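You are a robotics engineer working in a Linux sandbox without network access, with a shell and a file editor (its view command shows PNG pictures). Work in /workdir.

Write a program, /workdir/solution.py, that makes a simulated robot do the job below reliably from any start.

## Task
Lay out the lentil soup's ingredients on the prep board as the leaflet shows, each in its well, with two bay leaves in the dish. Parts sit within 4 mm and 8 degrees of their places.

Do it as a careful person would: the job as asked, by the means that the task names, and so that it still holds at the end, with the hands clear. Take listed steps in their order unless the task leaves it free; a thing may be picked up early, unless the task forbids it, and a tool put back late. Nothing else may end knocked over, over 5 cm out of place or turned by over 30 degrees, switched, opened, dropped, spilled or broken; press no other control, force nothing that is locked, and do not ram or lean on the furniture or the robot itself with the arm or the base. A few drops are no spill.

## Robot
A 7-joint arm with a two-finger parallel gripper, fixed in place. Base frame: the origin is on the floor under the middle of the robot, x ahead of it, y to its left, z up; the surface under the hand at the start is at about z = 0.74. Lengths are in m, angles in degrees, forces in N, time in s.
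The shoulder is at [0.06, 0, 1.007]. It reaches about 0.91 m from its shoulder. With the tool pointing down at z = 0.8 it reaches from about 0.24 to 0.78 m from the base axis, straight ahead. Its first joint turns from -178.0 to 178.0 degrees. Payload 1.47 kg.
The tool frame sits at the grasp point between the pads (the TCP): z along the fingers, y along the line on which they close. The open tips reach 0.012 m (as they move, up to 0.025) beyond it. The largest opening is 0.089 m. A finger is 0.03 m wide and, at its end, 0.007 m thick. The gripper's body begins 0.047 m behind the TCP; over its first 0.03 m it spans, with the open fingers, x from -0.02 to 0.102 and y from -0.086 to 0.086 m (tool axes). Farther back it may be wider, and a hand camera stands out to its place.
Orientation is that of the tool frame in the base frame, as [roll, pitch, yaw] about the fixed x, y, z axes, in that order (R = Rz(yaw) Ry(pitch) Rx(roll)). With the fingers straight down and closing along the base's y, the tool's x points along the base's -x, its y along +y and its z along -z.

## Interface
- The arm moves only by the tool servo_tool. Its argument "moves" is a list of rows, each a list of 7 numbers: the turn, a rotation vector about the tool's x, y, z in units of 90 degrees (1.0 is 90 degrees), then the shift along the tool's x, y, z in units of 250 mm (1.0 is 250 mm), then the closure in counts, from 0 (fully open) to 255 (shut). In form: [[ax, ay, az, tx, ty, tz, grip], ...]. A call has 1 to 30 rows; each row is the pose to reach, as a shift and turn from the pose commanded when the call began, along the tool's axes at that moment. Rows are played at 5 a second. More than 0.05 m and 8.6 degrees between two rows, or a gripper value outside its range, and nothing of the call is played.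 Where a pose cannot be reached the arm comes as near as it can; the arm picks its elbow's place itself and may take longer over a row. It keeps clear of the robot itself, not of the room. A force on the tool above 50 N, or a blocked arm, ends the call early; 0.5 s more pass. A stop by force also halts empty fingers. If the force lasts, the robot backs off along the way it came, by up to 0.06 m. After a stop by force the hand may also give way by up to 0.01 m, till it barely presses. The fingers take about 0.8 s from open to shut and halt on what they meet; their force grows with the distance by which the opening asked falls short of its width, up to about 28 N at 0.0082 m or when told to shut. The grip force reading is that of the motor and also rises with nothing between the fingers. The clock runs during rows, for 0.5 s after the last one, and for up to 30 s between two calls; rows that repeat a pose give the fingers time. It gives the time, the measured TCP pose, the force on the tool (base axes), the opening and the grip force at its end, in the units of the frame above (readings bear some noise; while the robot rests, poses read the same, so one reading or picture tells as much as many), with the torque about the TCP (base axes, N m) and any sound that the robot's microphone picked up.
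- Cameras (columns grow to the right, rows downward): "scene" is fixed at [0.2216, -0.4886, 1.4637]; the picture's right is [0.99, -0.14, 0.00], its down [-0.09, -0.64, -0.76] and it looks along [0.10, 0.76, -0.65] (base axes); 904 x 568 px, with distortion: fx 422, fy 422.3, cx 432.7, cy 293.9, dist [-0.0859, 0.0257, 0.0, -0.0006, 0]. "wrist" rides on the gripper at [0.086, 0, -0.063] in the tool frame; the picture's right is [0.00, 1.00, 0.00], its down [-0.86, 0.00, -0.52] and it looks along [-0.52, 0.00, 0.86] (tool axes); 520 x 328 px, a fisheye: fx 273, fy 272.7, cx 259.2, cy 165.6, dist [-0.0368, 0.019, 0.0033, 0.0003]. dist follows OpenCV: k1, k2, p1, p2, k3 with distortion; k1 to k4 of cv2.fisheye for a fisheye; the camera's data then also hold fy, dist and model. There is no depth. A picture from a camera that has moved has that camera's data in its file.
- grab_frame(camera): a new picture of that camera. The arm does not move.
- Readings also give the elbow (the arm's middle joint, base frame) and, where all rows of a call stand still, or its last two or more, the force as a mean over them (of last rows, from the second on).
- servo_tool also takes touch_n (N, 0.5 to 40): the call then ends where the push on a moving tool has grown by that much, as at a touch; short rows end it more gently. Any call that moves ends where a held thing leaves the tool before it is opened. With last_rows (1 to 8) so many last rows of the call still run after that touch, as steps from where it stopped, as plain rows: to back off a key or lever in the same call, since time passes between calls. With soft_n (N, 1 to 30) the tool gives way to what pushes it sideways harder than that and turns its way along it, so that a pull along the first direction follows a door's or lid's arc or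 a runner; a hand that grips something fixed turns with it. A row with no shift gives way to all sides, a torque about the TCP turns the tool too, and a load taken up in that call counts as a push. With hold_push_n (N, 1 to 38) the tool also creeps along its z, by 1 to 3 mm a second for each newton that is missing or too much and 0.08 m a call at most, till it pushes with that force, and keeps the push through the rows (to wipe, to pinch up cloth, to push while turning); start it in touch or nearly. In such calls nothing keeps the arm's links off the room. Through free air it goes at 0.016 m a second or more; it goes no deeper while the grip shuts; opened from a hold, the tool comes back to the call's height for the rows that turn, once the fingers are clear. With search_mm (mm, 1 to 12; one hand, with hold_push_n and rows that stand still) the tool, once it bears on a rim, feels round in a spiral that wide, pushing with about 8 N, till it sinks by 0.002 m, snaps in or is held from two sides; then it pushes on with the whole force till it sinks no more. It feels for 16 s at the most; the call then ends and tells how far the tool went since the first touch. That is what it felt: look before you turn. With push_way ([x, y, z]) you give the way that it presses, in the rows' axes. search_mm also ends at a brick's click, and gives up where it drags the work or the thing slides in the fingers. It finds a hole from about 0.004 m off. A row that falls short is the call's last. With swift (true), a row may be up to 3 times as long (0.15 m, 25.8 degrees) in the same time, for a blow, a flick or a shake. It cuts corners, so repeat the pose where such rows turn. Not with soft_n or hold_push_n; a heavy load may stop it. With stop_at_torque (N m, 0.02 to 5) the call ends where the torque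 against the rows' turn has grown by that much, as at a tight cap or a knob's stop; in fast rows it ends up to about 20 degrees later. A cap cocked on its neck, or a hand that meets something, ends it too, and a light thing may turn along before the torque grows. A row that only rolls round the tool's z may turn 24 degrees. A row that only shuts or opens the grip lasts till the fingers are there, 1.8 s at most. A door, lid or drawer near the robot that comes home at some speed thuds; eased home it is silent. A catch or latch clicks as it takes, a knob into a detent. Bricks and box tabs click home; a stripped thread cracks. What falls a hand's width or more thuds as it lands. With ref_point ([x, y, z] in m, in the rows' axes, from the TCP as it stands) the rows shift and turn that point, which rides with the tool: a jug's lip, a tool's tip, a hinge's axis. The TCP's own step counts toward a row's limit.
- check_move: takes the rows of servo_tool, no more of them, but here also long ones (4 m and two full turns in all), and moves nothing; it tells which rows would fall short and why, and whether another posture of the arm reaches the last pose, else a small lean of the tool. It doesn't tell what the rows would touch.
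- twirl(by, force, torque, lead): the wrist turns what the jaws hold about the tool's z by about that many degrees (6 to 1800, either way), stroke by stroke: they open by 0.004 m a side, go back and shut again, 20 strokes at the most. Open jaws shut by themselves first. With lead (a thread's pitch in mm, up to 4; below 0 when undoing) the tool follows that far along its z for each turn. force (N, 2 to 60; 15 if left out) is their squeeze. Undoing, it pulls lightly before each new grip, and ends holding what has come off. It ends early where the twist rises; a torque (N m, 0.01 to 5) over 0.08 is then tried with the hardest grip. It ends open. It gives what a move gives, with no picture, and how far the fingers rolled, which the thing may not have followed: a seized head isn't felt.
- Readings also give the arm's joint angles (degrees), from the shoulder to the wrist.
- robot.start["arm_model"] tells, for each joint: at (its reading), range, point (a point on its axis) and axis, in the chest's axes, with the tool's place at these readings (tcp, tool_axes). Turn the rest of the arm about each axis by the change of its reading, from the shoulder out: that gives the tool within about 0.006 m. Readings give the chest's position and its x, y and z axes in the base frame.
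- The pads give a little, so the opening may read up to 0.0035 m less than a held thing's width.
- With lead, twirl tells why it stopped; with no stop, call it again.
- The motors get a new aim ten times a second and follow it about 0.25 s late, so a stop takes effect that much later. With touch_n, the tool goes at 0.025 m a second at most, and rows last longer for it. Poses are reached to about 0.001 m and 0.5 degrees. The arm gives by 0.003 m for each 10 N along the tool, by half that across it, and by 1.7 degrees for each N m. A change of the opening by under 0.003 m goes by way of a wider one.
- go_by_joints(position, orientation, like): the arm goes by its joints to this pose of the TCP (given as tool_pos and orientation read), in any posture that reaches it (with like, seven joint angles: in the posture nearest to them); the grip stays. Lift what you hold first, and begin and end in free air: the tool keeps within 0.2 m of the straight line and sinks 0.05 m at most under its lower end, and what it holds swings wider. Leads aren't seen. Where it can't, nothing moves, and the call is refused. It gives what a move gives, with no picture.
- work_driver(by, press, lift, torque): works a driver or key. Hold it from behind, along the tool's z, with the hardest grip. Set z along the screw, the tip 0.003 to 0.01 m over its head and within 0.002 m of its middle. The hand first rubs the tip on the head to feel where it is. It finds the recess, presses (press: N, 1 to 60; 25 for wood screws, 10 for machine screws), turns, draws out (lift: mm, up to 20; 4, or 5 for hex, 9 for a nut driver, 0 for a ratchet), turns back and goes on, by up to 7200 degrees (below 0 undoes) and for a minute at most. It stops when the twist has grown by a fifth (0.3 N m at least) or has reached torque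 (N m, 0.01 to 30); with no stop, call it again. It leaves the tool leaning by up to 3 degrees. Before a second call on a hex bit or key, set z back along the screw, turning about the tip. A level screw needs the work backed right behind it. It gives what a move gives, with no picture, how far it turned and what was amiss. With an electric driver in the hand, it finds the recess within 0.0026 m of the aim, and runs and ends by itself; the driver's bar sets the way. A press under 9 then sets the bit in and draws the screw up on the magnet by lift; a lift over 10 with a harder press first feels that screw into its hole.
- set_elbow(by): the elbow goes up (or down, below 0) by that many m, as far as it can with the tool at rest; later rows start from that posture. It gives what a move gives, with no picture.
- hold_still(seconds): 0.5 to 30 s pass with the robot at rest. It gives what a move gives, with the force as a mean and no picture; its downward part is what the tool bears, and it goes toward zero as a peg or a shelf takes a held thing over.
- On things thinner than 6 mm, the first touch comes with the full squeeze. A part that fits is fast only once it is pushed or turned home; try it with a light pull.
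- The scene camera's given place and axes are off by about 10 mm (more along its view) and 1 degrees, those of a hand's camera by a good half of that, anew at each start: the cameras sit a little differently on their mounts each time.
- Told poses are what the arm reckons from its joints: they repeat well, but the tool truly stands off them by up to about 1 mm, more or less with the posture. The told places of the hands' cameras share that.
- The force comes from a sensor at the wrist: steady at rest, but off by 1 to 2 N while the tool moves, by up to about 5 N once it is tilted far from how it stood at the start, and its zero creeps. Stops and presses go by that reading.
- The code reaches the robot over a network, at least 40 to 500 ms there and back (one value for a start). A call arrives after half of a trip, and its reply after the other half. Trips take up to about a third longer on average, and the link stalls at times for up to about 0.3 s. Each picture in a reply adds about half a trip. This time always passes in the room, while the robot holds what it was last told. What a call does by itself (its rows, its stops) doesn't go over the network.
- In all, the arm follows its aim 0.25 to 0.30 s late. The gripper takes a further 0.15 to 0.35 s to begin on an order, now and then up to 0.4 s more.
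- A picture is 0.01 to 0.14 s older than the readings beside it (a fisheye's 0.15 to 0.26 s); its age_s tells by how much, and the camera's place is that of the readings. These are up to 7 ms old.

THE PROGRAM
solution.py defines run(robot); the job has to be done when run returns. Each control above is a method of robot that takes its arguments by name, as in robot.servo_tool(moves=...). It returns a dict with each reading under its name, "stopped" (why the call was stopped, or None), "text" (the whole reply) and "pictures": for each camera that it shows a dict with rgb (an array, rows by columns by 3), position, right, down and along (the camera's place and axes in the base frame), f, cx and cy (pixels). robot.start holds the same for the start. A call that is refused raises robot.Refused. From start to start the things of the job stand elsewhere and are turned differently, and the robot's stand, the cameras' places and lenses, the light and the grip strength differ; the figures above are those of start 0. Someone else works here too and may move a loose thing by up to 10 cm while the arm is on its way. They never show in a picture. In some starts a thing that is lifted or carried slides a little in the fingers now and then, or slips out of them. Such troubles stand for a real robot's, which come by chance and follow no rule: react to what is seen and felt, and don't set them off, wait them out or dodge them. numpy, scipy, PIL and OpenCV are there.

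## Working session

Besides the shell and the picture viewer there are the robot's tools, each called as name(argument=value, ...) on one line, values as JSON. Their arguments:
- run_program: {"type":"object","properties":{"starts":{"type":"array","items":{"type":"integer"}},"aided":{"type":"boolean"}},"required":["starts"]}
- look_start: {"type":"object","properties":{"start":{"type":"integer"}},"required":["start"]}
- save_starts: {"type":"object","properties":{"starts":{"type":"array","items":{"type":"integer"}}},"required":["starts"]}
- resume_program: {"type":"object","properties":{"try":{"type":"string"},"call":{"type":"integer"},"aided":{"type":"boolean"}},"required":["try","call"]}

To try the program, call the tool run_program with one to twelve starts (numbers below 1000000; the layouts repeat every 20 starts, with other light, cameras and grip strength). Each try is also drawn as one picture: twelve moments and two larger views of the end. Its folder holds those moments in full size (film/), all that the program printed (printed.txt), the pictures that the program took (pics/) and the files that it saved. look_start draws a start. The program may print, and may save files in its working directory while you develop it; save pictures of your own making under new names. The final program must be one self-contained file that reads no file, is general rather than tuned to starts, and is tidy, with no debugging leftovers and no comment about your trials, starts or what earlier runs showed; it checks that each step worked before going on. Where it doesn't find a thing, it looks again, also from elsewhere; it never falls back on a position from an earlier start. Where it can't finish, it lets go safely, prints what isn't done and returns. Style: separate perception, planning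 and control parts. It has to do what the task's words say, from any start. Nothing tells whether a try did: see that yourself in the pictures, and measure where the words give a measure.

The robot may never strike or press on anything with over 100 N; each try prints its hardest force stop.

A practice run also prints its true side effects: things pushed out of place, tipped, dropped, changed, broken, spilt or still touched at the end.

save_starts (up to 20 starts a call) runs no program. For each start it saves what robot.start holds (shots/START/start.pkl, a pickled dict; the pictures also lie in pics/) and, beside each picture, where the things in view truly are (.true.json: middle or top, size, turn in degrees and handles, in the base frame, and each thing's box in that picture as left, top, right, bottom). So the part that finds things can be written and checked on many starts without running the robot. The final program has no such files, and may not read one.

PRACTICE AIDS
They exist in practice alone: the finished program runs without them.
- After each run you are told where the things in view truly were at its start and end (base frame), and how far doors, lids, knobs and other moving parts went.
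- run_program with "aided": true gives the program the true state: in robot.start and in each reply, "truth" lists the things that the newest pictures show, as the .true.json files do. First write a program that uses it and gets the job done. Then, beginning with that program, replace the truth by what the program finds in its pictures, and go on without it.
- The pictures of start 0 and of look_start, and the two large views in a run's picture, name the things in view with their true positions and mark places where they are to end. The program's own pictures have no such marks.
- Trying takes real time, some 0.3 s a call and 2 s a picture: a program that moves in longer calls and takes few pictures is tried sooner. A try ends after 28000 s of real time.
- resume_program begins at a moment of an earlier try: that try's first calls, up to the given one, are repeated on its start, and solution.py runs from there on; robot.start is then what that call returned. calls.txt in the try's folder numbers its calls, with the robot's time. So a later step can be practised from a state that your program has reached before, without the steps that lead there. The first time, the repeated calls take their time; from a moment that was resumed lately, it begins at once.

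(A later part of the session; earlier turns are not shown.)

View /workdir/v/a.png

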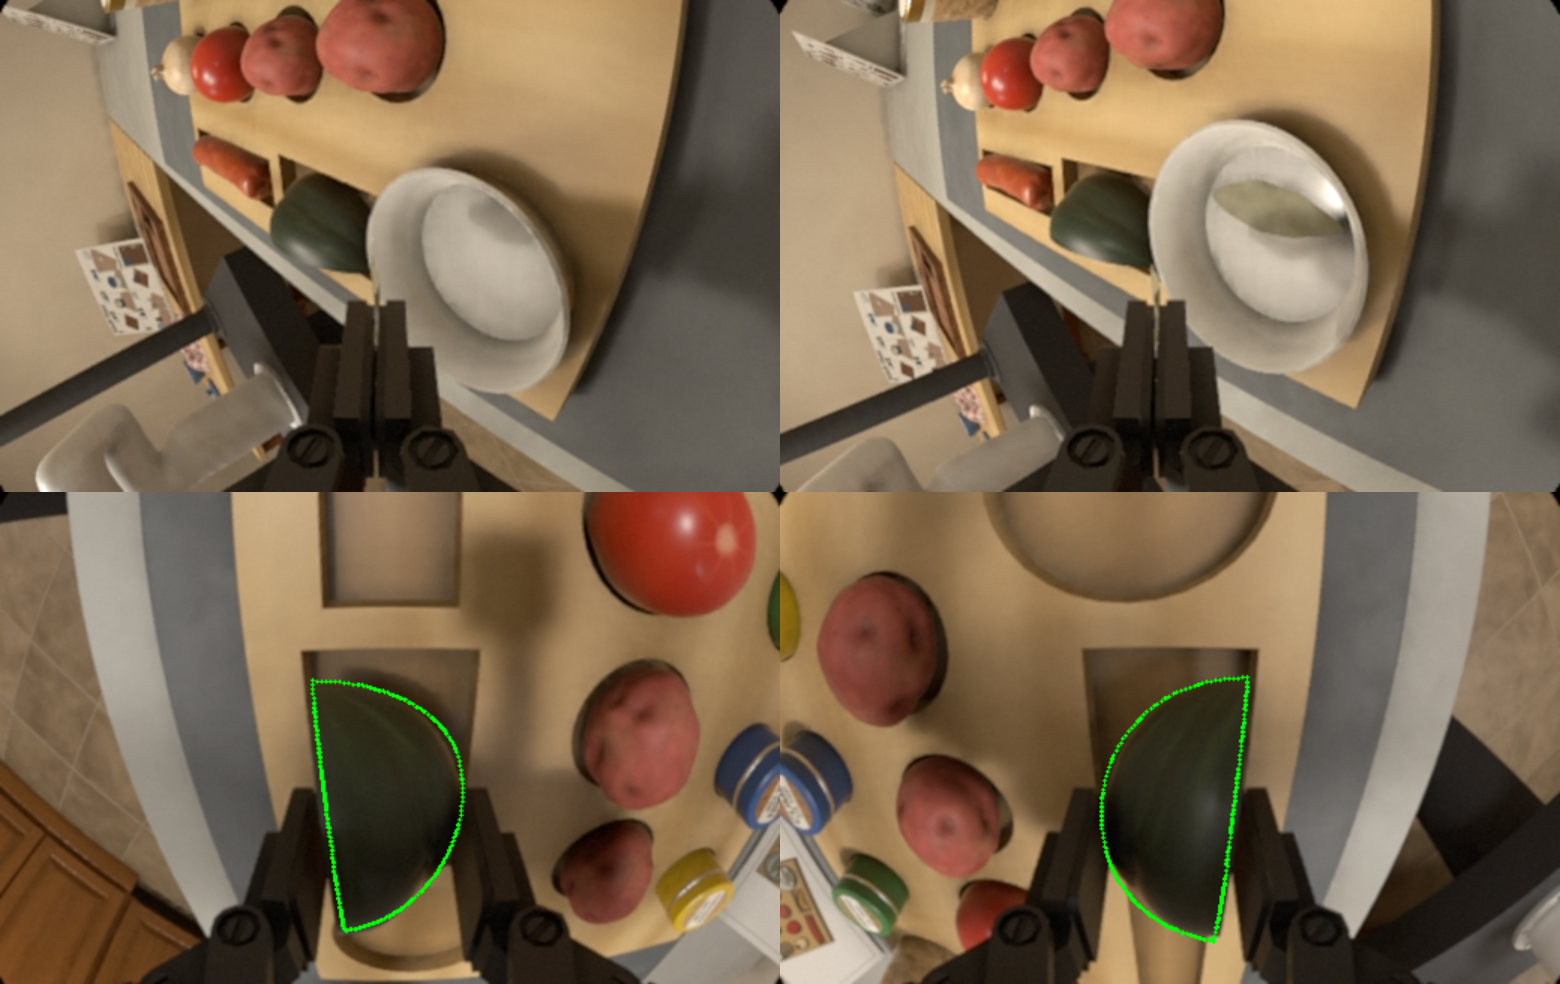

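```bash
cd /workdir/dev && ls -la && wc -l p*.py && cat p0_geom.py p1_models.py
```

```text
total 2696
drwxr-xr-x 4 agent agent    4096 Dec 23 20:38 .
drwxr-xr-x 9 agent agent    4096 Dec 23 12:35 ..
-rw-r--r-- 1 agent agent   11149 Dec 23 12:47 a1.py
-rw-r--r-- 1 agent agent    4298 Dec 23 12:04 base.py
-rw-r--r-- 1 agent agent     306 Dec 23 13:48 build.py
-rw-r--r-- 1 agent agent     452 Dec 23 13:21 cal005.pkl
-rw-r--r-- 1 agent agent    2952 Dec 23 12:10 cal1.py
-rw-r--r-- 1 agent agent     504 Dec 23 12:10 cal16.npy
-rw-r--r-- 1 agent agent    6347 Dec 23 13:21 cals.pkl
-rw-r--r-- 1 agent agent    2067 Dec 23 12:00 cam.py
-rw-r--r-- 1 agent agent    1963 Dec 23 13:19 col.py
-rw-r--r-- 1 agent agent     741 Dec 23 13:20 col2.py
-rw-r--r-- 1 agent agent    1825 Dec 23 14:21 col3.py
-rw-r--r-- 1 agent agent 2402411 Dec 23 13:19 cols.pkl
-rw-r--r-- 1 agent agent    7119 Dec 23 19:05 dev_tail.py
-rw-r--r-- 1 agent agent    1196 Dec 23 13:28 dots.py
-rw-r--r-- 1 agent agent     879 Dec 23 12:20 ds.py
-rw-r--r-- 1 agent agent     854 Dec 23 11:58 e1.py
-rw-r--r-- 1 agent agent     941 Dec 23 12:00 e2.py
-rw-r--r-- 1 agent agent    1631 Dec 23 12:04 e3.py
-rw-r--r-- 1 agent agent     864 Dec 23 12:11 e4.py
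-rw-r--r-- 1 agent agent    2532 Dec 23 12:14 e5.py
-rw-r--r-- 1 agent agent     696 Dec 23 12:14 exp.py
-rw-r--r-- 1 agent agent     386 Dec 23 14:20 l3.py
-rw-r--r-- 1 agent agent     476 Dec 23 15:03 l4.py
-rw-r--r-- 1 agent agent    3517 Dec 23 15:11 lib.py
-rw-r--r-- 1 agent agent     345 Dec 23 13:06 look1.py
-rw-r--r-- 1 agent agent     559 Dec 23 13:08 look2.py
drwxr-xr-x 2 agent agent    4096 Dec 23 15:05 old1
drwxr-xr-x 2 agent agent    4096 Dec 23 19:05 old2
-rw-r--r-- 1 agent agent    3933 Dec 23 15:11 p0_geom.py
-rw-r--r-- 1 agent agent    3045 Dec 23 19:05 p1_models.py
-rw-r--r-- 1 agent agent    8023 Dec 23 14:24 p1_shapes.py
-rw-r--r-- 1 agent agent   11004 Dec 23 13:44 p2_fit.bak
-rw-r--r-- 1 agent agent   11031 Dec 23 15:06 p2_fit.py
-rw-r--r-- 1 agent agent    3417 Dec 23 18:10 p2_marks.py
-rw-r--r-- 1 agent agent   15277 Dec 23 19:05 p2_scene.py
-rw-r--r-- 1 agent agent    5965 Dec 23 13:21 p2_view.py
-rw-r--r-- 1 agent agent   11020 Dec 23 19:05 p3_moves.py
-rw-r--r-- 1 agent agent    4815 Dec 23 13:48 p3_plan.py
-rw-r--r-- 1 agent agent   16908 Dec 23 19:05 p4_control.py
-rw-r--r-- 1 agent agent     754 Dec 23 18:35 s14.py
-rw-r--r-- 1 agent agent     409 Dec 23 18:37 s14b.py
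-rw-r--r-- 1 agent agent    3612 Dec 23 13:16 shp.py
-rw-r--r-- 1 agent agent    1473 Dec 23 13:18 shp2.py
-rw-r--r-- 1 agent agent     439 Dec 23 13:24 shp3.py
-rw-r--r-- 1 agent agent     880 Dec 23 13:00 slides.py
-rw-r--r-- 1 agent agent    1747 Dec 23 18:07 summ.py
-rw-r--r-- 1 agent agent     564 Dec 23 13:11 t1.py
-rw-r--r-- 1 agent agent     825 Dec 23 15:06 t10.py
-rw-r--r-- 1 agent agent     816 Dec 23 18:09 t11.py
-rw-r--r-- 1 agent agent     639 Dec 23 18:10 t12.py
-rw-r--r-- 1 agent agent    1189 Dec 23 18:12 t13.py
-rw-r--r-- 1 agent agent     737 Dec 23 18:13 t14.py
-rw-r--r-- 1 agent agent     930 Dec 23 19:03 t15.py
-rw-r--r-- 1 agent agent     405 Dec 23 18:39 t16.py
-rw-r--r-- 1 agent agent     987 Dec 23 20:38 t17.py
-rw-r--r-- 1 agent agent    1204 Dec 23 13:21 t2.py
-rw-r--r-- 1 agent agent     641 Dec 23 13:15 t3.py
-rw-r--r-- 1 agent agent    1411 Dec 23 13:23 t4.py
-rw-r--r-- 1 agent agent    2062 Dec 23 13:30 t5.py
-rw-r--r-- 1 agent agent     690 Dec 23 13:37 t6.py
-rw-r--r-- 1 agent agent    1955 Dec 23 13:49 t7.py
-rw-r--r-- 1 agent agent     812 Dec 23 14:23 t8.py
-rw-r--r-- 1 agent agent    1222 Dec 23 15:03 t9.py
-rw-r--r-- 1 agent agent    3003 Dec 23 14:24 x1.py
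-rw-r--r-- 1 agent agent    1876 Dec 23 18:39 x2.py
  121 p0_geom.py
   69 p1_models.py
  157 p1_shapes.py
  205 p2_fit.py
   62 p2_marks.py
  280 p2_scene.py
  120 p2_view.py
  178 p3_moves.py
   95 p3_plan.py
  361 p4_control.py
 1648 total
"""Lays out the lentil soup's ingredients on the prep board, in the leaflet's order.

Perception fits models of the board and the things to the hand camera's pictures.  Planning chooses
grasps, viewpoints and routes over a height map.  Control moves each part, looks whether it sits in its
place, and finds it and moves it again where it doesn't.
"""

import collections
import contextlib
import functools
import itertools

import cv2
import numpy as np
from scipy import ndimage
from scipy.interpolate import CubicSpline
from scipy.spatial.transform import Rotation

# =============================================================================
# Geometry.  Poses are 4 x 4 matrices; lengths are in m and angles in degrees.
# =============================================================================

MM = 0.001
EX, EY, EZ = np.eye(3)


def unit(v):
    return v / np.maximum(np.linalg.norm(v, axis=-1, keepdims=True), 1e-12)


def turn(vector):
    """The rotation matrix of a rotation vector."""
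    return Rotation.from_rotvec(np.asarray(vector, float), degrees=True).as_matrix()


def turn_vector(matrix):
    return Rotation.from_matrix(matrix).as_rotvec(degrees=True)


def pose(position=(0, 0, 0), rotation=None, yaw=0.0):
    matrix = np.eye(4)
    matrix[:3, :3] = turn(EZ * yaw) if rotation is None else rotation
    matrix[:3, 3] = position
    return matrix


def inverse(matrix):
    return np.linalg.inv(matrix)


def apply(matrix, points):
    return np.asarray(points, float) @ matrix[:3, :3].T + matrix[:3, 3]


def carried(matrices, points):
    """The same points at each of these poses."""
    return points @ matrices[:, :3, :3].transpose(0, 2, 1) + matrices[:, None, :3, 3]


def shifted(matrix, shift):
    return pose(matrix[:3, 3] + shift, matrix[:3, :3])


def wrap(angle):
    return (angle + 180.0) % 360.0 - 180.0


def bearing(v):
    return np.degrees(np.arctan2(v[..., 1], v[..., 0]))


def heading(angle):
    return np.array([np.cos(np.radians(angle)), np.sin(np.radians(angle)), 0.0])


def angle_between(a, b):
    return np.degrees(np.arccos(np.clip(np.sum(unit(a) * unit(b), -1), -1, 1)))


def turn_between(a, b):
    """The least rotation that takes one direction into another."""
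    return turn(unit(np.cross(a, b)) * angle_between(a, b))


def gap(a, b):
    """How far two poses are apart: distance and angle."""
    return np.linalg.norm(a[:3, 3] - b[:3, 3]), np.linalg.norm(turn_vector(a[:3, :3].T @ b[:3, :3]))


FINGERS_DOWN = np.diag([1.0, -1.0, -1.0])


def hand_rotation(spin, lean=0.0, toward=0.0):
    """Fingers down, camera on the side of the bearing spin; then the fingers lean toward a bearing."""
    return turn(np.cross(heading(toward), EZ) * lean) @ turn(EZ * spin) @ FINGERS_DOWN


def wrist_roll(tools):
    """The roll of the wrist that tool poses ask for; 0 with the camera facing the arm's base from beyond."""
    x, z = tools[..., :3, 0], tools[..., :3, 2]
    level = x[..., :2] + z[..., :2] * (x[..., 2] / (1 - z[..., 2]))[..., None]
    return wrap(bearing(level) - bearing(tools[..., :2, 3]))


def blend(a, b, shares):
    """Tool poses from a to b, rolling the way that keeps the wrist off its stops."""
    ends = []
    for tool in (a, b):
        z = tool[:3, 2]
        ends.append(np.r_[tool[:3, 3], unit(np.cross(-EZ, z)) * angle_between(-EZ, z),
                          bearing(tool[:3, 3]) + wrist_roll(tool)])
    states = ends[0] + np.outer(shares, ends[1] - ends[0])
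    return np.array([pose(s[:3], turn(s[3:6]) @ turn(EZ * s[6]) @ FINGERS_DOWN) for s in states])


def path_steps(a, b, shift, angle):
    """Tool poses from a (left out) to b, no farther apart than this shift and angle."""
    probe = blend(a, b, np.linspace(0, 1, 9))
    distance, sweep = np.sum([gap(p, q) for p, q in zip(probe, probe[1:])], 0)
    count = int(np.ceil(max(1, distance / shift, sweep / angle)))
    return blend(a, b, np.arange(1, count + 1) / count)


# =============================================================================
# The kit: the board's drawing, and the shapes and colours of the things.
# =============================================================================

TABLE_HEIGHT = 0.740
BOARD_HALF = (0.180, 0.125)
BOARD_THICKNESS = 0.020
WELL_DEPTH = 0.012
SLATE_HALF = (0.440, 0.170)
SLATE_THICKNESS = 0.012
BOARD_HEIGHT = TABLE_HEIGHT + SLATE_THICKNESS + BOARD_THICKNESS

# Wells as (x, y, half length, half width, corner radius) in mm, in the leaflet's order.  The board's
# frame has its origin in the middle of the top face and its y toward the leaflet.
WELLS = {name: np.array(figures) * MM for name, figures in {
    "jar": (-135, 82, 29, 29, 29),
    "coriander": (100, 82, 21, 21, 21),
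    "cumin": (25, 82, 21, 21, 21),
    "oregano": (-50, 82, 21, 21, 21),
    "tomato": (-62, 0, 28.5, 28.5, 28.5),
    "onion": (-135, 0, 25, 25, 25),
    "first potato": (8, 6, 27, 27, 27),
    "second potato": (78, 16, 27, 27, 27),
    "squash": (27, -82, 45, 26, 0),
    "sausage": (-100, -82, 70, 19, 0),
    "dish": (127, -70, 42, 42, 42)}.items()}
LEAF_PLACES = {"first leaf": (0.127, -0.059, -0.006), "second leaf": (0.127, -0.081, -0.006)}
TO_WALL = 0.0018  # the sausage rolls easily toward its outer side, so that side is laid by the well's wall
RACK_SLOTS = (-0.020, 0.020)


def box_distance(points, half, corner=0.0):
    """The signed distance of points of a plane from a rectangle with rounded corners."""
    q = np.abs(points[..., :2]) - half + corner
    return np.linalg.norm(np.maximum(q, 0), axis=-1) + np.minimum(q.max(-1), 0) - corner


def ground_height(points):
    """The height of board, slate or table under points of the board's frame."""
    on_board = box_distance(points, BOARD_HALF) < 0
    height = np.where(box_distance(points, SLATE_HALF) < 0, 0.0, -SLATE_THICKNESS) - BOARD_THICKNESS * ~on_board
    for well in WELLS.values():
        height[box_distance(points[..., :2] - well[:2], well[2:4], well[4]) < 0] = -WELL_DEPTH
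    return height


def ring(count):
    angles = np.linspace(0, 2 * np.pi, count, endpoint=False)
    return np.c_[np.cos(angles), np.sin(angles), np.zeros(count)]


def board_edges():
    """Points on the edges of the board's top face, with the directions that lead off the face."""
    points, normals = [], []
    for figures, sign in [(w, -1) for w in WELLS.values()] + [(np.r_[0, 0, BOARD_HALF, 0], 1)]:
        middle, half = np.r_[figures[:2], 0], np.r_[figures[2:4], 0]
        if figures[4]:
            outward = ring(32)
            points.append(middle + outward * half)
            normals.append(sign * outward)
            continue
        for outward in ring(4):
            along = np.cross(EZ, outward)
            shares = np.linspace(-0.88, 0.88, int(abs(along @ half) / 0.005) + 2)
            points.append(middle + (outward + np.outer(shares, along)) * half)
            normals.append(np.tile(sign * outward, (len(shares), 1)))
    return np.vstack(points) - EZ * 0.5 * MM, np.vstack(normals)
```

```bash
cd /workdir/dev && cat p2_view.py p2_fit.py p2_marks.py
```

```text
# =============================================================================
# Perception: pictures, and fitting shapes to them.
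# =============================================================================

def nudge(step):
    """The pose of a small shift (the first three figures) and turn (the last three)."""
    return pose(step[:3], turn(step[3:6]))


CAMERA_SPREAD = np.array([0.007, 0.007, 0.012, 0.8, 0.8, 0.8])  # how far a camera may sit off its told place


class Camera:
    """What is learnt about a camera: the error of its told place, and how it shows the slate's grey."""

    def __init__(self):
        self.error, self.grey = np.zeros(6), np.full(3, 75.0)


class View:
    """One picture, with the camera that took it."""

    def __init__(self, picture, camera):
        axes = np.array([picture[key] for key in ("right", "down", "along")]).T
        self.told = pose(picture["position"], Rotation.from_matrix(axes).as_matrix())
        self.camera, self.maps = camera, {}
        self.focal = np.array([picture["f"], picture.get("fy", picture["f"])])
        self.middle = np.array([picture["cx"], picture["cy"]])
        self.dist = np.array(picture.get("dist", np.zeros(5)), float)
        self.fisheye = picture.get("model") == "fisheye"
        self.rgb = np.asarray(picture["rgb"], np.float32)
        self.usable = np.zeros(self.rgb.shape[:2], np.float32)
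        self.usable[2:-2, 2:-2] = 1

    @property
    def eye(self):
        return apply(self.told, self.camera.error[:3])

    def colours(self):
        """Hue, saturation and lightness of each pixel."""
        logs = np.log((cv2.GaussianBlur(self.rgb, (0, 0), 0.7) + 4) / (self.camera.grey + 4).astype(np.float32))
        a, b = logs[..., 0] - logs[..., 1], logs[..., 1] - logs[..., 2]
        return np.degrees(np.arctan2(b, a)), np.hypot(a, b), logs.mean(-1)

    def likeness(self, *paints):
        """How much each pixel looks like one of these paints, from 0 to 1."""
        if paints not in self.maps and len(paints) > 1:
            self.maps[paints] = np.max([self.likeness(paint) for paint in paints], axis=0)
        elif paints not in self.maps:
            hue, saturation, lightness = (np.maximum(np.maximum(low - value, value - high), 0)
                                          for value, (low, high) in zip(self.colours, PAINTS[paints[0]]))
            off = (np.radians(hue) * self.colours[1]) ** 2 + saturation ** 2 + (lightness / 5) ** 2
            self.maps[paints] = 1 / (1 + (off / 0.035 ** 2) ** 2)
        return self.maps[paints]

    def project(self, points, change=0.0):
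        """The pixels of points of the base frame; far outside for points that the lens can't see."""
        q = apply(inverse(self.told @ nudge(self.camera.error + change)), points)
        radius = np.maximum(np.hypot(q[..., 0], q[..., 1]), 1e-9)
        angle, k = np.arctan2(radius, q[..., 2]), self.dist
        if self.fisheye:
            bent = angle * np.polyval([k[3], k[2], k[1], k[0], 1], angle ** 2)
        else:
            bent = np.tan(angle) * np.polyval([k[4], k[1], k[0], 1], np.tan(angle) ** 2)
        bent = np.where(angle < (1.3 if self.fisheye else 1.0), bent, 20)
        return q[..., :2] * (bent / radius)[..., None] * self.focal + self.middle

    def mask_hand(self, tool, opening):
        """Marks the pixels that show the fingers as not usable."""
        for low, high in hand_boxes(opening)[:10]:
            corners = np.array(list(itertools.product(*zip(low, high))))
            hull = cv2.convexHull(self.project(apply(tool, corners)).astype(np.int32))
            cv2.fillConvexPoly(self.usable, hull, 0)


def sample(image, pixels):
    """The image's values at pixels, interpolated; 0 outside of it."""
    flat = pixels.reshape(-1, 2).astype(np.float32)
    padded = np.zeros((len(flat) // 1024 + 1, 1024, 2), np.float32)
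    padded.reshape(-1, 2)[:len(flat)] = flat
    values = cv2.remap(image, padded, None, cv2.INTER_LINEAR)
    return values.reshape(-1, *image.shape[2:])[:len(flat)].reshape(pixels.shape[:-1] + image.shape[2:])


def level_grid(middle, half, pitch):
    """A level grid of points round a middle point, rows by columns by 3."""
    x, y = np.meshgrid(*[np.arange(-round(h / pitch), round(h / pitch) + 1) * pitch for h in half])
    return np.stack([x, y, np.zeros_like(x)], -1) + middle


def board_candidates(view, middle, half, pitch, count):
    """Rough poses of the board at a given height, the best first, by matching its drawing."""
    grid = level_grid(middle, (half, half), pitch)
    pixels = view.project(grid)
    colour = np.log(sample(view.rgb, pixels) + 10)
    seen = sample(view.usable, pixels) > 0.99
    features = np.dstack([colour[..., 0], 2 * (colour[..., 0] - colour[..., 2])])
    features[~seen] = np.median(features[seen], axis=0)
    patch = level_grid(np.zeros(3), (0.26, 0.26), pitch)
    found = []
    for yaw in range(0, 360, 4):
        local = patch @ turn(EZ * yaw)
        inside, height = box_distance(local, BOARD_HALF), ground_height(local)
        score = 0
        for channel, drawing, where in ((0, inside < 0, inside < 0.035), (1, inside < 0, inside < 0.035),
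                                        (0, height == 0, inside < -0.008)):
            weights = where.astype(np.float32)
            match = cv2.matchTemplate(features[..., channel], drawing.astype(np.float32), cv2.TM_CCOEFF_NORMED,
                                      mask=weights)
            score = score + np.clip(np.nan_to_num(match, posinf=0, neginf=0), -1, 1) / 3
        row, column = np.unravel_index(score.argmax(), score.shape)
        found.append((score.max(), pose(grid[row + len(patch) // 2, column + len(patch) // 2], yaw=yaw)))
    kept = []
    for score, board in sorted(found, key=lambda item: -item[0]):
        if all(gap(board, other)[0] > 0.15 for _, other in kept):
            kept.append((score, board))
    return kept[:count]


class Trace:
    """Where one picture shows edges near the expected outline of a shape."""

    def __init__(self, view, place, points, normals, reach, paints):
        pixels = view.project(apply(place, points))
        offsets = np.arange(-reach - 3, reach + 3.1, 0.5)
        lines = pixels[:, None] + offsets[:, None] * normals[:, None]
        usable = ndimage.minimum_filter1d(sample(view.usable, lines), 7, axis=1) > 0.99
        keep = usable[:, len(offsets) // 2]
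        light = (sample(view.rgb, lines) / 255) ** GAMMA
        slopes = ndimage.gaussian_filter1d(light, 1.3, axis=1, order=1)
        brightness = ndimage.uniform_filter1d(light.mean(-1), 13, axis=1) + 0.01
        if paints:
            inner, outer = (sample(view.likeness(*paints), lines + side * normals[:, None]) for side in (-2, 2))
            size, credit = np.linalg.norm(slopes, axis=-1), (0.1 + 0.9 * inner) * (1 - 0.7 * outer)
        else:
            size, credit = -slopes[..., 0], 1.0
        before, here, after = size[:, :-2], size[:, 1:-1], size[:, 2:]
        peak = (here > before) & (here >= after) & usable[:, 1:-1] & (np.abs(offsets[1:-1]) <= reach)
        contrast = (np.maximum(here, 0) * (credit / brightness)[:, 1:-1] * peak) ** 2
        self.view, self.points, self.normals, self.pixels = view, points[keep], normals[keep], pixels[keep]
        self.offsets = (offsets[1:-1] + 0.25 * peak * (before - after) / np.minimum(before - 2 * here + after, -1e-6))[keep]
        self.weights = (contrast / (contrast.max(1, keepdims=True, initial=0) + FAINT_EDGE ** 2))[keep]

    def rates(self, place, with_camera=False):
        """How the outline moves along its normals with the shape's pose and the camera's error."""
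        sizes = np.array([1e-5] * 3 + [1e-3] * 3)
        moved = [self.view.project(apply(place @ nudge(step), self.points)) for step in np.diag(sizes)]
        if with_camera:
            moved += [self.view.project(apply(place, self.points), step) for step in np.diag(CAMERA_SPREAD / 1000)]
            sizes = np.r_[sizes, CAMERA_SPREAD / 1000]
        return np.sum((np.array(moved) - self.pixels) * self.normals, -1).T / sizes

    def pull(self, expected, blur):
        """For each point, the offset of the edges near the expected offset, and how sure that is."""
        weights = self.weights * np.exp(-0.5 * ((self.offsets - expected[:, None]) / blur) ** 2)
        total = weights.sum(1)
        return np.sum(weights * self.offsets, 1) / (total + 1e-12), total / (total + 0.15)

    def support(self):
        """For each point, whether an edge lies on it."""
        return np.any((self.weights > 0.2) & (np.abs(self.offsets) < 1.0), axis=1)


GAMMA = 1.9
FAINT_EDGE = 0.025
EDGE_ERROR = 1.0


def solve_edges(traces, rates, reach, stiffness, lead):
    """The step that lays outlines on their edges, against a stiffness that draws the step toward -lead."""
    step = np.zeros(len(lead))
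    for blur in np.geomspace(max(reach / 2, 0.8), max(reach / 6, 0.6), 6):
        matrix, vector = stiffness.copy(), -stiffness @ lead
        for trace, rate in zip(traces, rates):
            offsets, sure = trace.pull(rate @ step, blur)
            weighted = rate.T * sure / max(EDGE_ERROR, blur) ** 2
            matrix += weighted @ rate
            vector += weighted @ offsets
        step = np.linalg.solve(matrix, vector)
    return step


def trace_board(view, board, reach):
    points, outward = board_edges()
    placed, outward = apply(board, points), outward @ board[:3, :3].T
    pixels = view.project(placed)
    normals = unit(view.project(placed + 1e-4 * np.cross(outward, EZ)) - pixels) @ [[0, 1], [-1, 0]]
    normals *= np.sign(np.sum(normals * (view.project(placed + 1e-4 * outward) - pixels), 1, keepdims=True))
    return Trace(view, board, points, normals, reach, None)


def fit_board(views, board, spread, reaches, with_camera=False):
    """The board's pose and the share of its edges that bear it out; can also correct the camera's error."""
    error = views[0].camera.error
    stiffness = np.diag(np.r_[spread, CAMERA_SPREAD if with_camera else []] ** -2.0)
    lead = np.r_[np.zeros(6), error if with_camera else []]
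    for reach in reaches:
        traces = [trace_board(view, board, reach) for view in views]
        step = solve_edges(traces, [trace.rates(board, with_camera) for trace in traces], reach, stiffness, lead)
        board, lead = board @ nudge(step), lead + step
        if with_camera:
            error += step[6:]
    return board, np.concatenate([trace.support() for trace in traces])


def loop_normals(pixels):
    """The outward normals of a closed loop of pixels."""
    normals = unit(np.roll(pixels, -1, 0) - np.roll(pixels, 1, 0)) @ [[0, 1], [-1, 0]]
    return normals * np.sign(np.sum(normals * (pixels - pixels.mean(0))))


def outline(shape, place, view, spacing=3.0):
    """Points of a shape that lie on its outline in a picture, and the outline's normals there."""
    loops, hulls = [], []
    for piece in shape.pieces:
        pixels = view.project(apply(place, piece)).astype(np.float32)
        order = cv2.convexHull(pixels, returnPoints=False)[:, 0]
        hulls.append(pixels[order])
        order = np.r_[order, order[0]]
        lengths = np.r_[0, np.cumsum(np.linalg.norm(np.diff(pixels[order], axis=0), axis=1))]
        stops = np.linspace(0, lengths[-1], int(np.clip(lengths[-1] / spacing, 12, 120)), endpoint=False)
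        loops.append(np.transpose([np.interp(stops, lengths, column) for column in piece[order].T]))
    points, normals = [], []
    for index, loop in enumerate(loops):
        pixels = view.project(apply(place, loop))
        others = hulls[:index] + hulls[index + 1:]
        free = np.array([all(cv2.pointPolygonTest(hull, tuple(pixel), True) < 0.3 for hull in others) for pixel in pixels])
        points.append(loop[free])
        normals.append(loop_normals(pixels)[free])
    return np.vstack(points), np.vstack(normals)


def trace_shape(shape, place, view, reach, hidden):
    """The traces of a shape's outline and label in a picture, without the points that other things hide."""
    points, normals = outline(shape, place, view)
    lines = [(points, normals, shape.paints)]
    if shape.label and angle_between(place[:3, 2], view.eye - apply(place, shape.label[0][0])) < 65:
        points, paint = shape.label
        lines.append((points, -loop_normals(view.project(apply(place, points))), (paint,)))
    free = [~hidden(apply(place, points), view.eye) for points, _, _ in lines]
    return [Trace(view, place, points[ok], normals[ok], reach, paints) for (points, normals, paints), ok in zip(lines, free)]


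def paint_scores(shape, places, views, count=SKIN_SPOTS, hidden=None):
    """For each pose, the share of the skin that shows its paints, and the share of its surroundings that does."""
    spots, corners = carried(places, shape.spots[:count]), carried(places, shape.corners)
    normals = shape.normals[:count] @ places[:, :3, :3].transpose(0, 2, 1)
    paints, ways, sums = shape.spot_paints[:count], ring(12)[:, :2], np.zeros((4, len(places)))
    for view in views:
        pixels = view.project(spots)
        like = np.full(pixels.shape[:2], 0.6)
        for paint in shape.paints:
            like[:, paints == paint] = sample(view.likeness(paint), pixels[:, paints == paint])
        weights = np.maximum(np.sum(normals * unit(view.eye - spots), -1), 0) * sample(view.usable, pixels)
        if hidden:
            weights *= ~hidden(spots, view.eye)
        pixels = view.project(corners)
        rim = np.take_along_axis(pixels, (pixels @ ways.T).argmax(1)[..., None], 1) + 4.5 * ways
        rim = np.hstack([rim, (rim + np.roll(rim, 1, 1)) / 2])
        seen = sample(view.usable, rim)
        beside = seen * sample(view.likeness(*shape.paints), rim)
        sums += [np.sum(weights * like, 1), weights.sum(1), beside.sum(1), seen.sum(1)]
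    return sums[0] / (sums[1] + 0.01 * count), sums[2] / (sums[3] + 1)


def scatter(places, spread, count, random):
    """Copies of poses, shifted and turned at random about the base's axes."""
    copies = np.repeat(places, count, 0)
    steps = random.normal(size=(len(copies), 6)) * spread
    copies[:, :3, :3] = turn(steps[:, 3:]) @ copies[:, :3, :3]
    copies[:, :3, 3] += steps[:, :3]
    return copies


def search_pose(shape, views, seeds, spread, hidden=None):
    """The pose near one of the seeds at which the shape's paints match the pictures best."""
    random, places = np.random.default_rng(0), np.array(seeds)
    for scale, keep, copies, count in ((1, 12, 20, 150), (0.6, 8, 20, 300), (0.35, 4, 25, 300), (0.2, 1, 0, 600)):
        own, beside = paint_scores(shape, places, views, count, hidden)
        order = np.argsort(beside - own)[:keep]
        places = np.vstack([places[order], scatter(places[order], np.multiply(spread, scale), copies, random)])
    return places[0]


# A fitted pose; its quality is the share of the outline that lies on edges times that of the skin in its paint.
Fit = collections.namedtuple("Fit", "place quality")


def best_fit(fits):
    return max(fits, key=lambda fit: fit.quality)


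def fit_shape(shape, views, place, spread, hidden, axes=np.eye(3), reaches=(5, 3, 2)):
    """Lays a shape's outline on the edges in the pictures; the spread is along and about the given axes."""
    into = np.kron(np.eye(2), place[:3, :3].T @ axes)
    stiffness, lead = into @ np.diag(np.array(spread, float) ** -2) @ into.T, np.zeros(6)
    for reach in reaches:
        traces = [trace for view in views for trace in trace_shape(shape, place, view, reach, hidden)]
        step = solve_edges(traces, [trace.rates(place) for trace in traces], reach, stiffness, lead)
        place, lead = place @ nudge(step), lead + step
    support = np.concatenate([trace.support() for trace in traces])
    own, _ = paint_scores(shape, place[None], views, hidden=hidden)
    return Fit(place, own[0] * support.sum() / (len(support) + 3))


def rough_poses(shape, view, cells, postures, count):
    """Poses on these ground points, in one of the postures, at which the shape's paints show best."""
    lifts = -np.min(postures[:, 2] @ shape.spots.T, axis=1)
    like = ndimage.maximum_filter(cv2.blur(view.likeness(*shape.paints) * view.usable, (5, 5)), 21)
    shown = sample(like, view.project(cells + EZ * np.median(lifts)))
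    cell, posture = np.nonzero(np.tile(shown > 0.5, (len(postures), 1)).T)
    chosen = np.random.default_rng(0).permutation(len(cell))[:15000]
    places = np.tile(np.eye(4), (len(chosen), 1, 1))
    places[:, :3, :3] = postures[posture[chosen]]
    places[:, :3, 3] = cells[cell[chosen]] + np.outer(lifts[posture[chosen]], EZ)
    own, beside = paint_scores(shape, places, [view], 100)
    places, groups = places[np.argsort(beside - own)], []
    while len(places) and len(groups) < count:
        near = np.linalg.norm(places[:, :3, 3] - places[0, :3, 3], axis=1) < 0.03
        groups.append(places[near][:150])
        places = places[~near]
    return groups


FAINT_DOT = 0.07


def dot_map(shape, place, view):
    """How much each pixel inside a shape's outline looks like one of its dots."""
    inside = np.zeros_like(view.usable)
    cv2.fillConvexPoly(inside, cv2.convexHull(view.project(apply(place, 0.93 * shape.corners)).astype(np.int32)), 1)
    inside *= view.usable
    size = shape.dots.size * view.focal[0] / np.linalg.norm(view.eye - place[:3, 3])
    shade = np.log(view.rgb + 8) @ np.float32(shape.dots.mix) * inside
    fine, coarse = (cv2.GaussianBlur(shade, (0, 0), s) / (cv2.GaussianBlur(inside, (0, 0), s) + 1e-3)
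                    for s in (0.8 * size, 3 * size))
    return (fine - coarse) * inside


def dot_scores(shape, places, views, maps):
    """For each pose, above 0 where the shape's dots show in the pictures, and below where they should and don't."""
    dots, sums = carried(places, shape.dots.points), 0
    for view, shown in zip(views, maps):
        pixels = view.project(dots)
        facing = np.sum(unit(dots - places[:, None, :3, 3]) * unit(view.eye - dots), -1)
        weights = np.clip((facing - 0.25) / 0.3, 0, 1) * sample(view.usable, pixels)
        sums = sums + np.array([np.sum(weights * (sample(shown, pixels) - FAINT_DOT), 1), weights.sum(1)])
    return sums[0] / (sums[1] + 0.25 * len(views) * np.sqrt(len(shape.dots.points)))


def turns_to_dots(shape, place, views, rotations, spread, count):
    """A few poses near these rotations, well apart, at which the shape's dots match best; each with its score."""
    maps, random = [dot_map(shape, place, view) for view in views], np.random.default_rng(0)
    seeds = np.tile(place, (len(rotations), 1, 1))
    seeds[:, :3, :3] = rotations
    seeds, found = seeds[np.argsort(-dot_scores(shape, seeds, views, maps))], []
    while len(seeds) and len(found) < count:
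        best, dots = seeds[:1], carried(seeds, shape.dots.points)
        for scale in (1, 0.4, 0.15):
            places = np.vstack([best, scatter(best, np.r_[0, 0, 0, spread] * scale, 100, random)])
            scores = dot_scores(shape, places, views, maps)
            best = places[[scores.argmax()]]
        found.append((best[0], scores.max()))
        seeds = seeds[np.linalg.norm(dots - dots[0], axis=-1).mean(1) > 0.010]
    return found


def turn_to_label(shape, place, views):
    """The pose turned about its axis, by a right angle at most, so that x runs along the label's lines."""
    radius, _, height = shape.label[0][0]
    grid = level_grid(EZ * height, (radius, radius), 0.5 * MM)
    inside = np.hypot(grid[..., 0], grid[..., 1]) < radius - 1.5 * MM
    ink = np.zeros(inside.sum())
    for view in views:
        pixels = view.project(apply(place, grid))
        if angle_between(place[:3, 2], view.eye - place[:3, 3]) < 55 and sample(view.usable, pixels[inside]).min() > 0.99:
            shade = np.log(sample(view.rgb, pixels).mean(-1) + 8)
            ink += cv2.morphologyEx(shade, cv2.MORPH_BLACKHAT, np.ones((9, 9)))[inside]
    ink -= ink.mean()
    angles, lines = np.arange(-90, 90), np.arange(-radius, radius, 0.7 * MM)
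    near = np.exp(-(((grid[inside] @ turn(np.outer(angles, EZ))[:, :, 1].T)[..., None] - lines) / (0.8 * MM)) ** 2)
    scores = np.sum(np.einsum("k,kal->al", ink, near) ** 2 / (near.sum(0) + 1), axis=1)
    clear = scores.max() > 2 * np.median(scores) and ink.std() > 0.03
    return place @ pose(yaw=angles[scores.argmax()]) if clear else place
```

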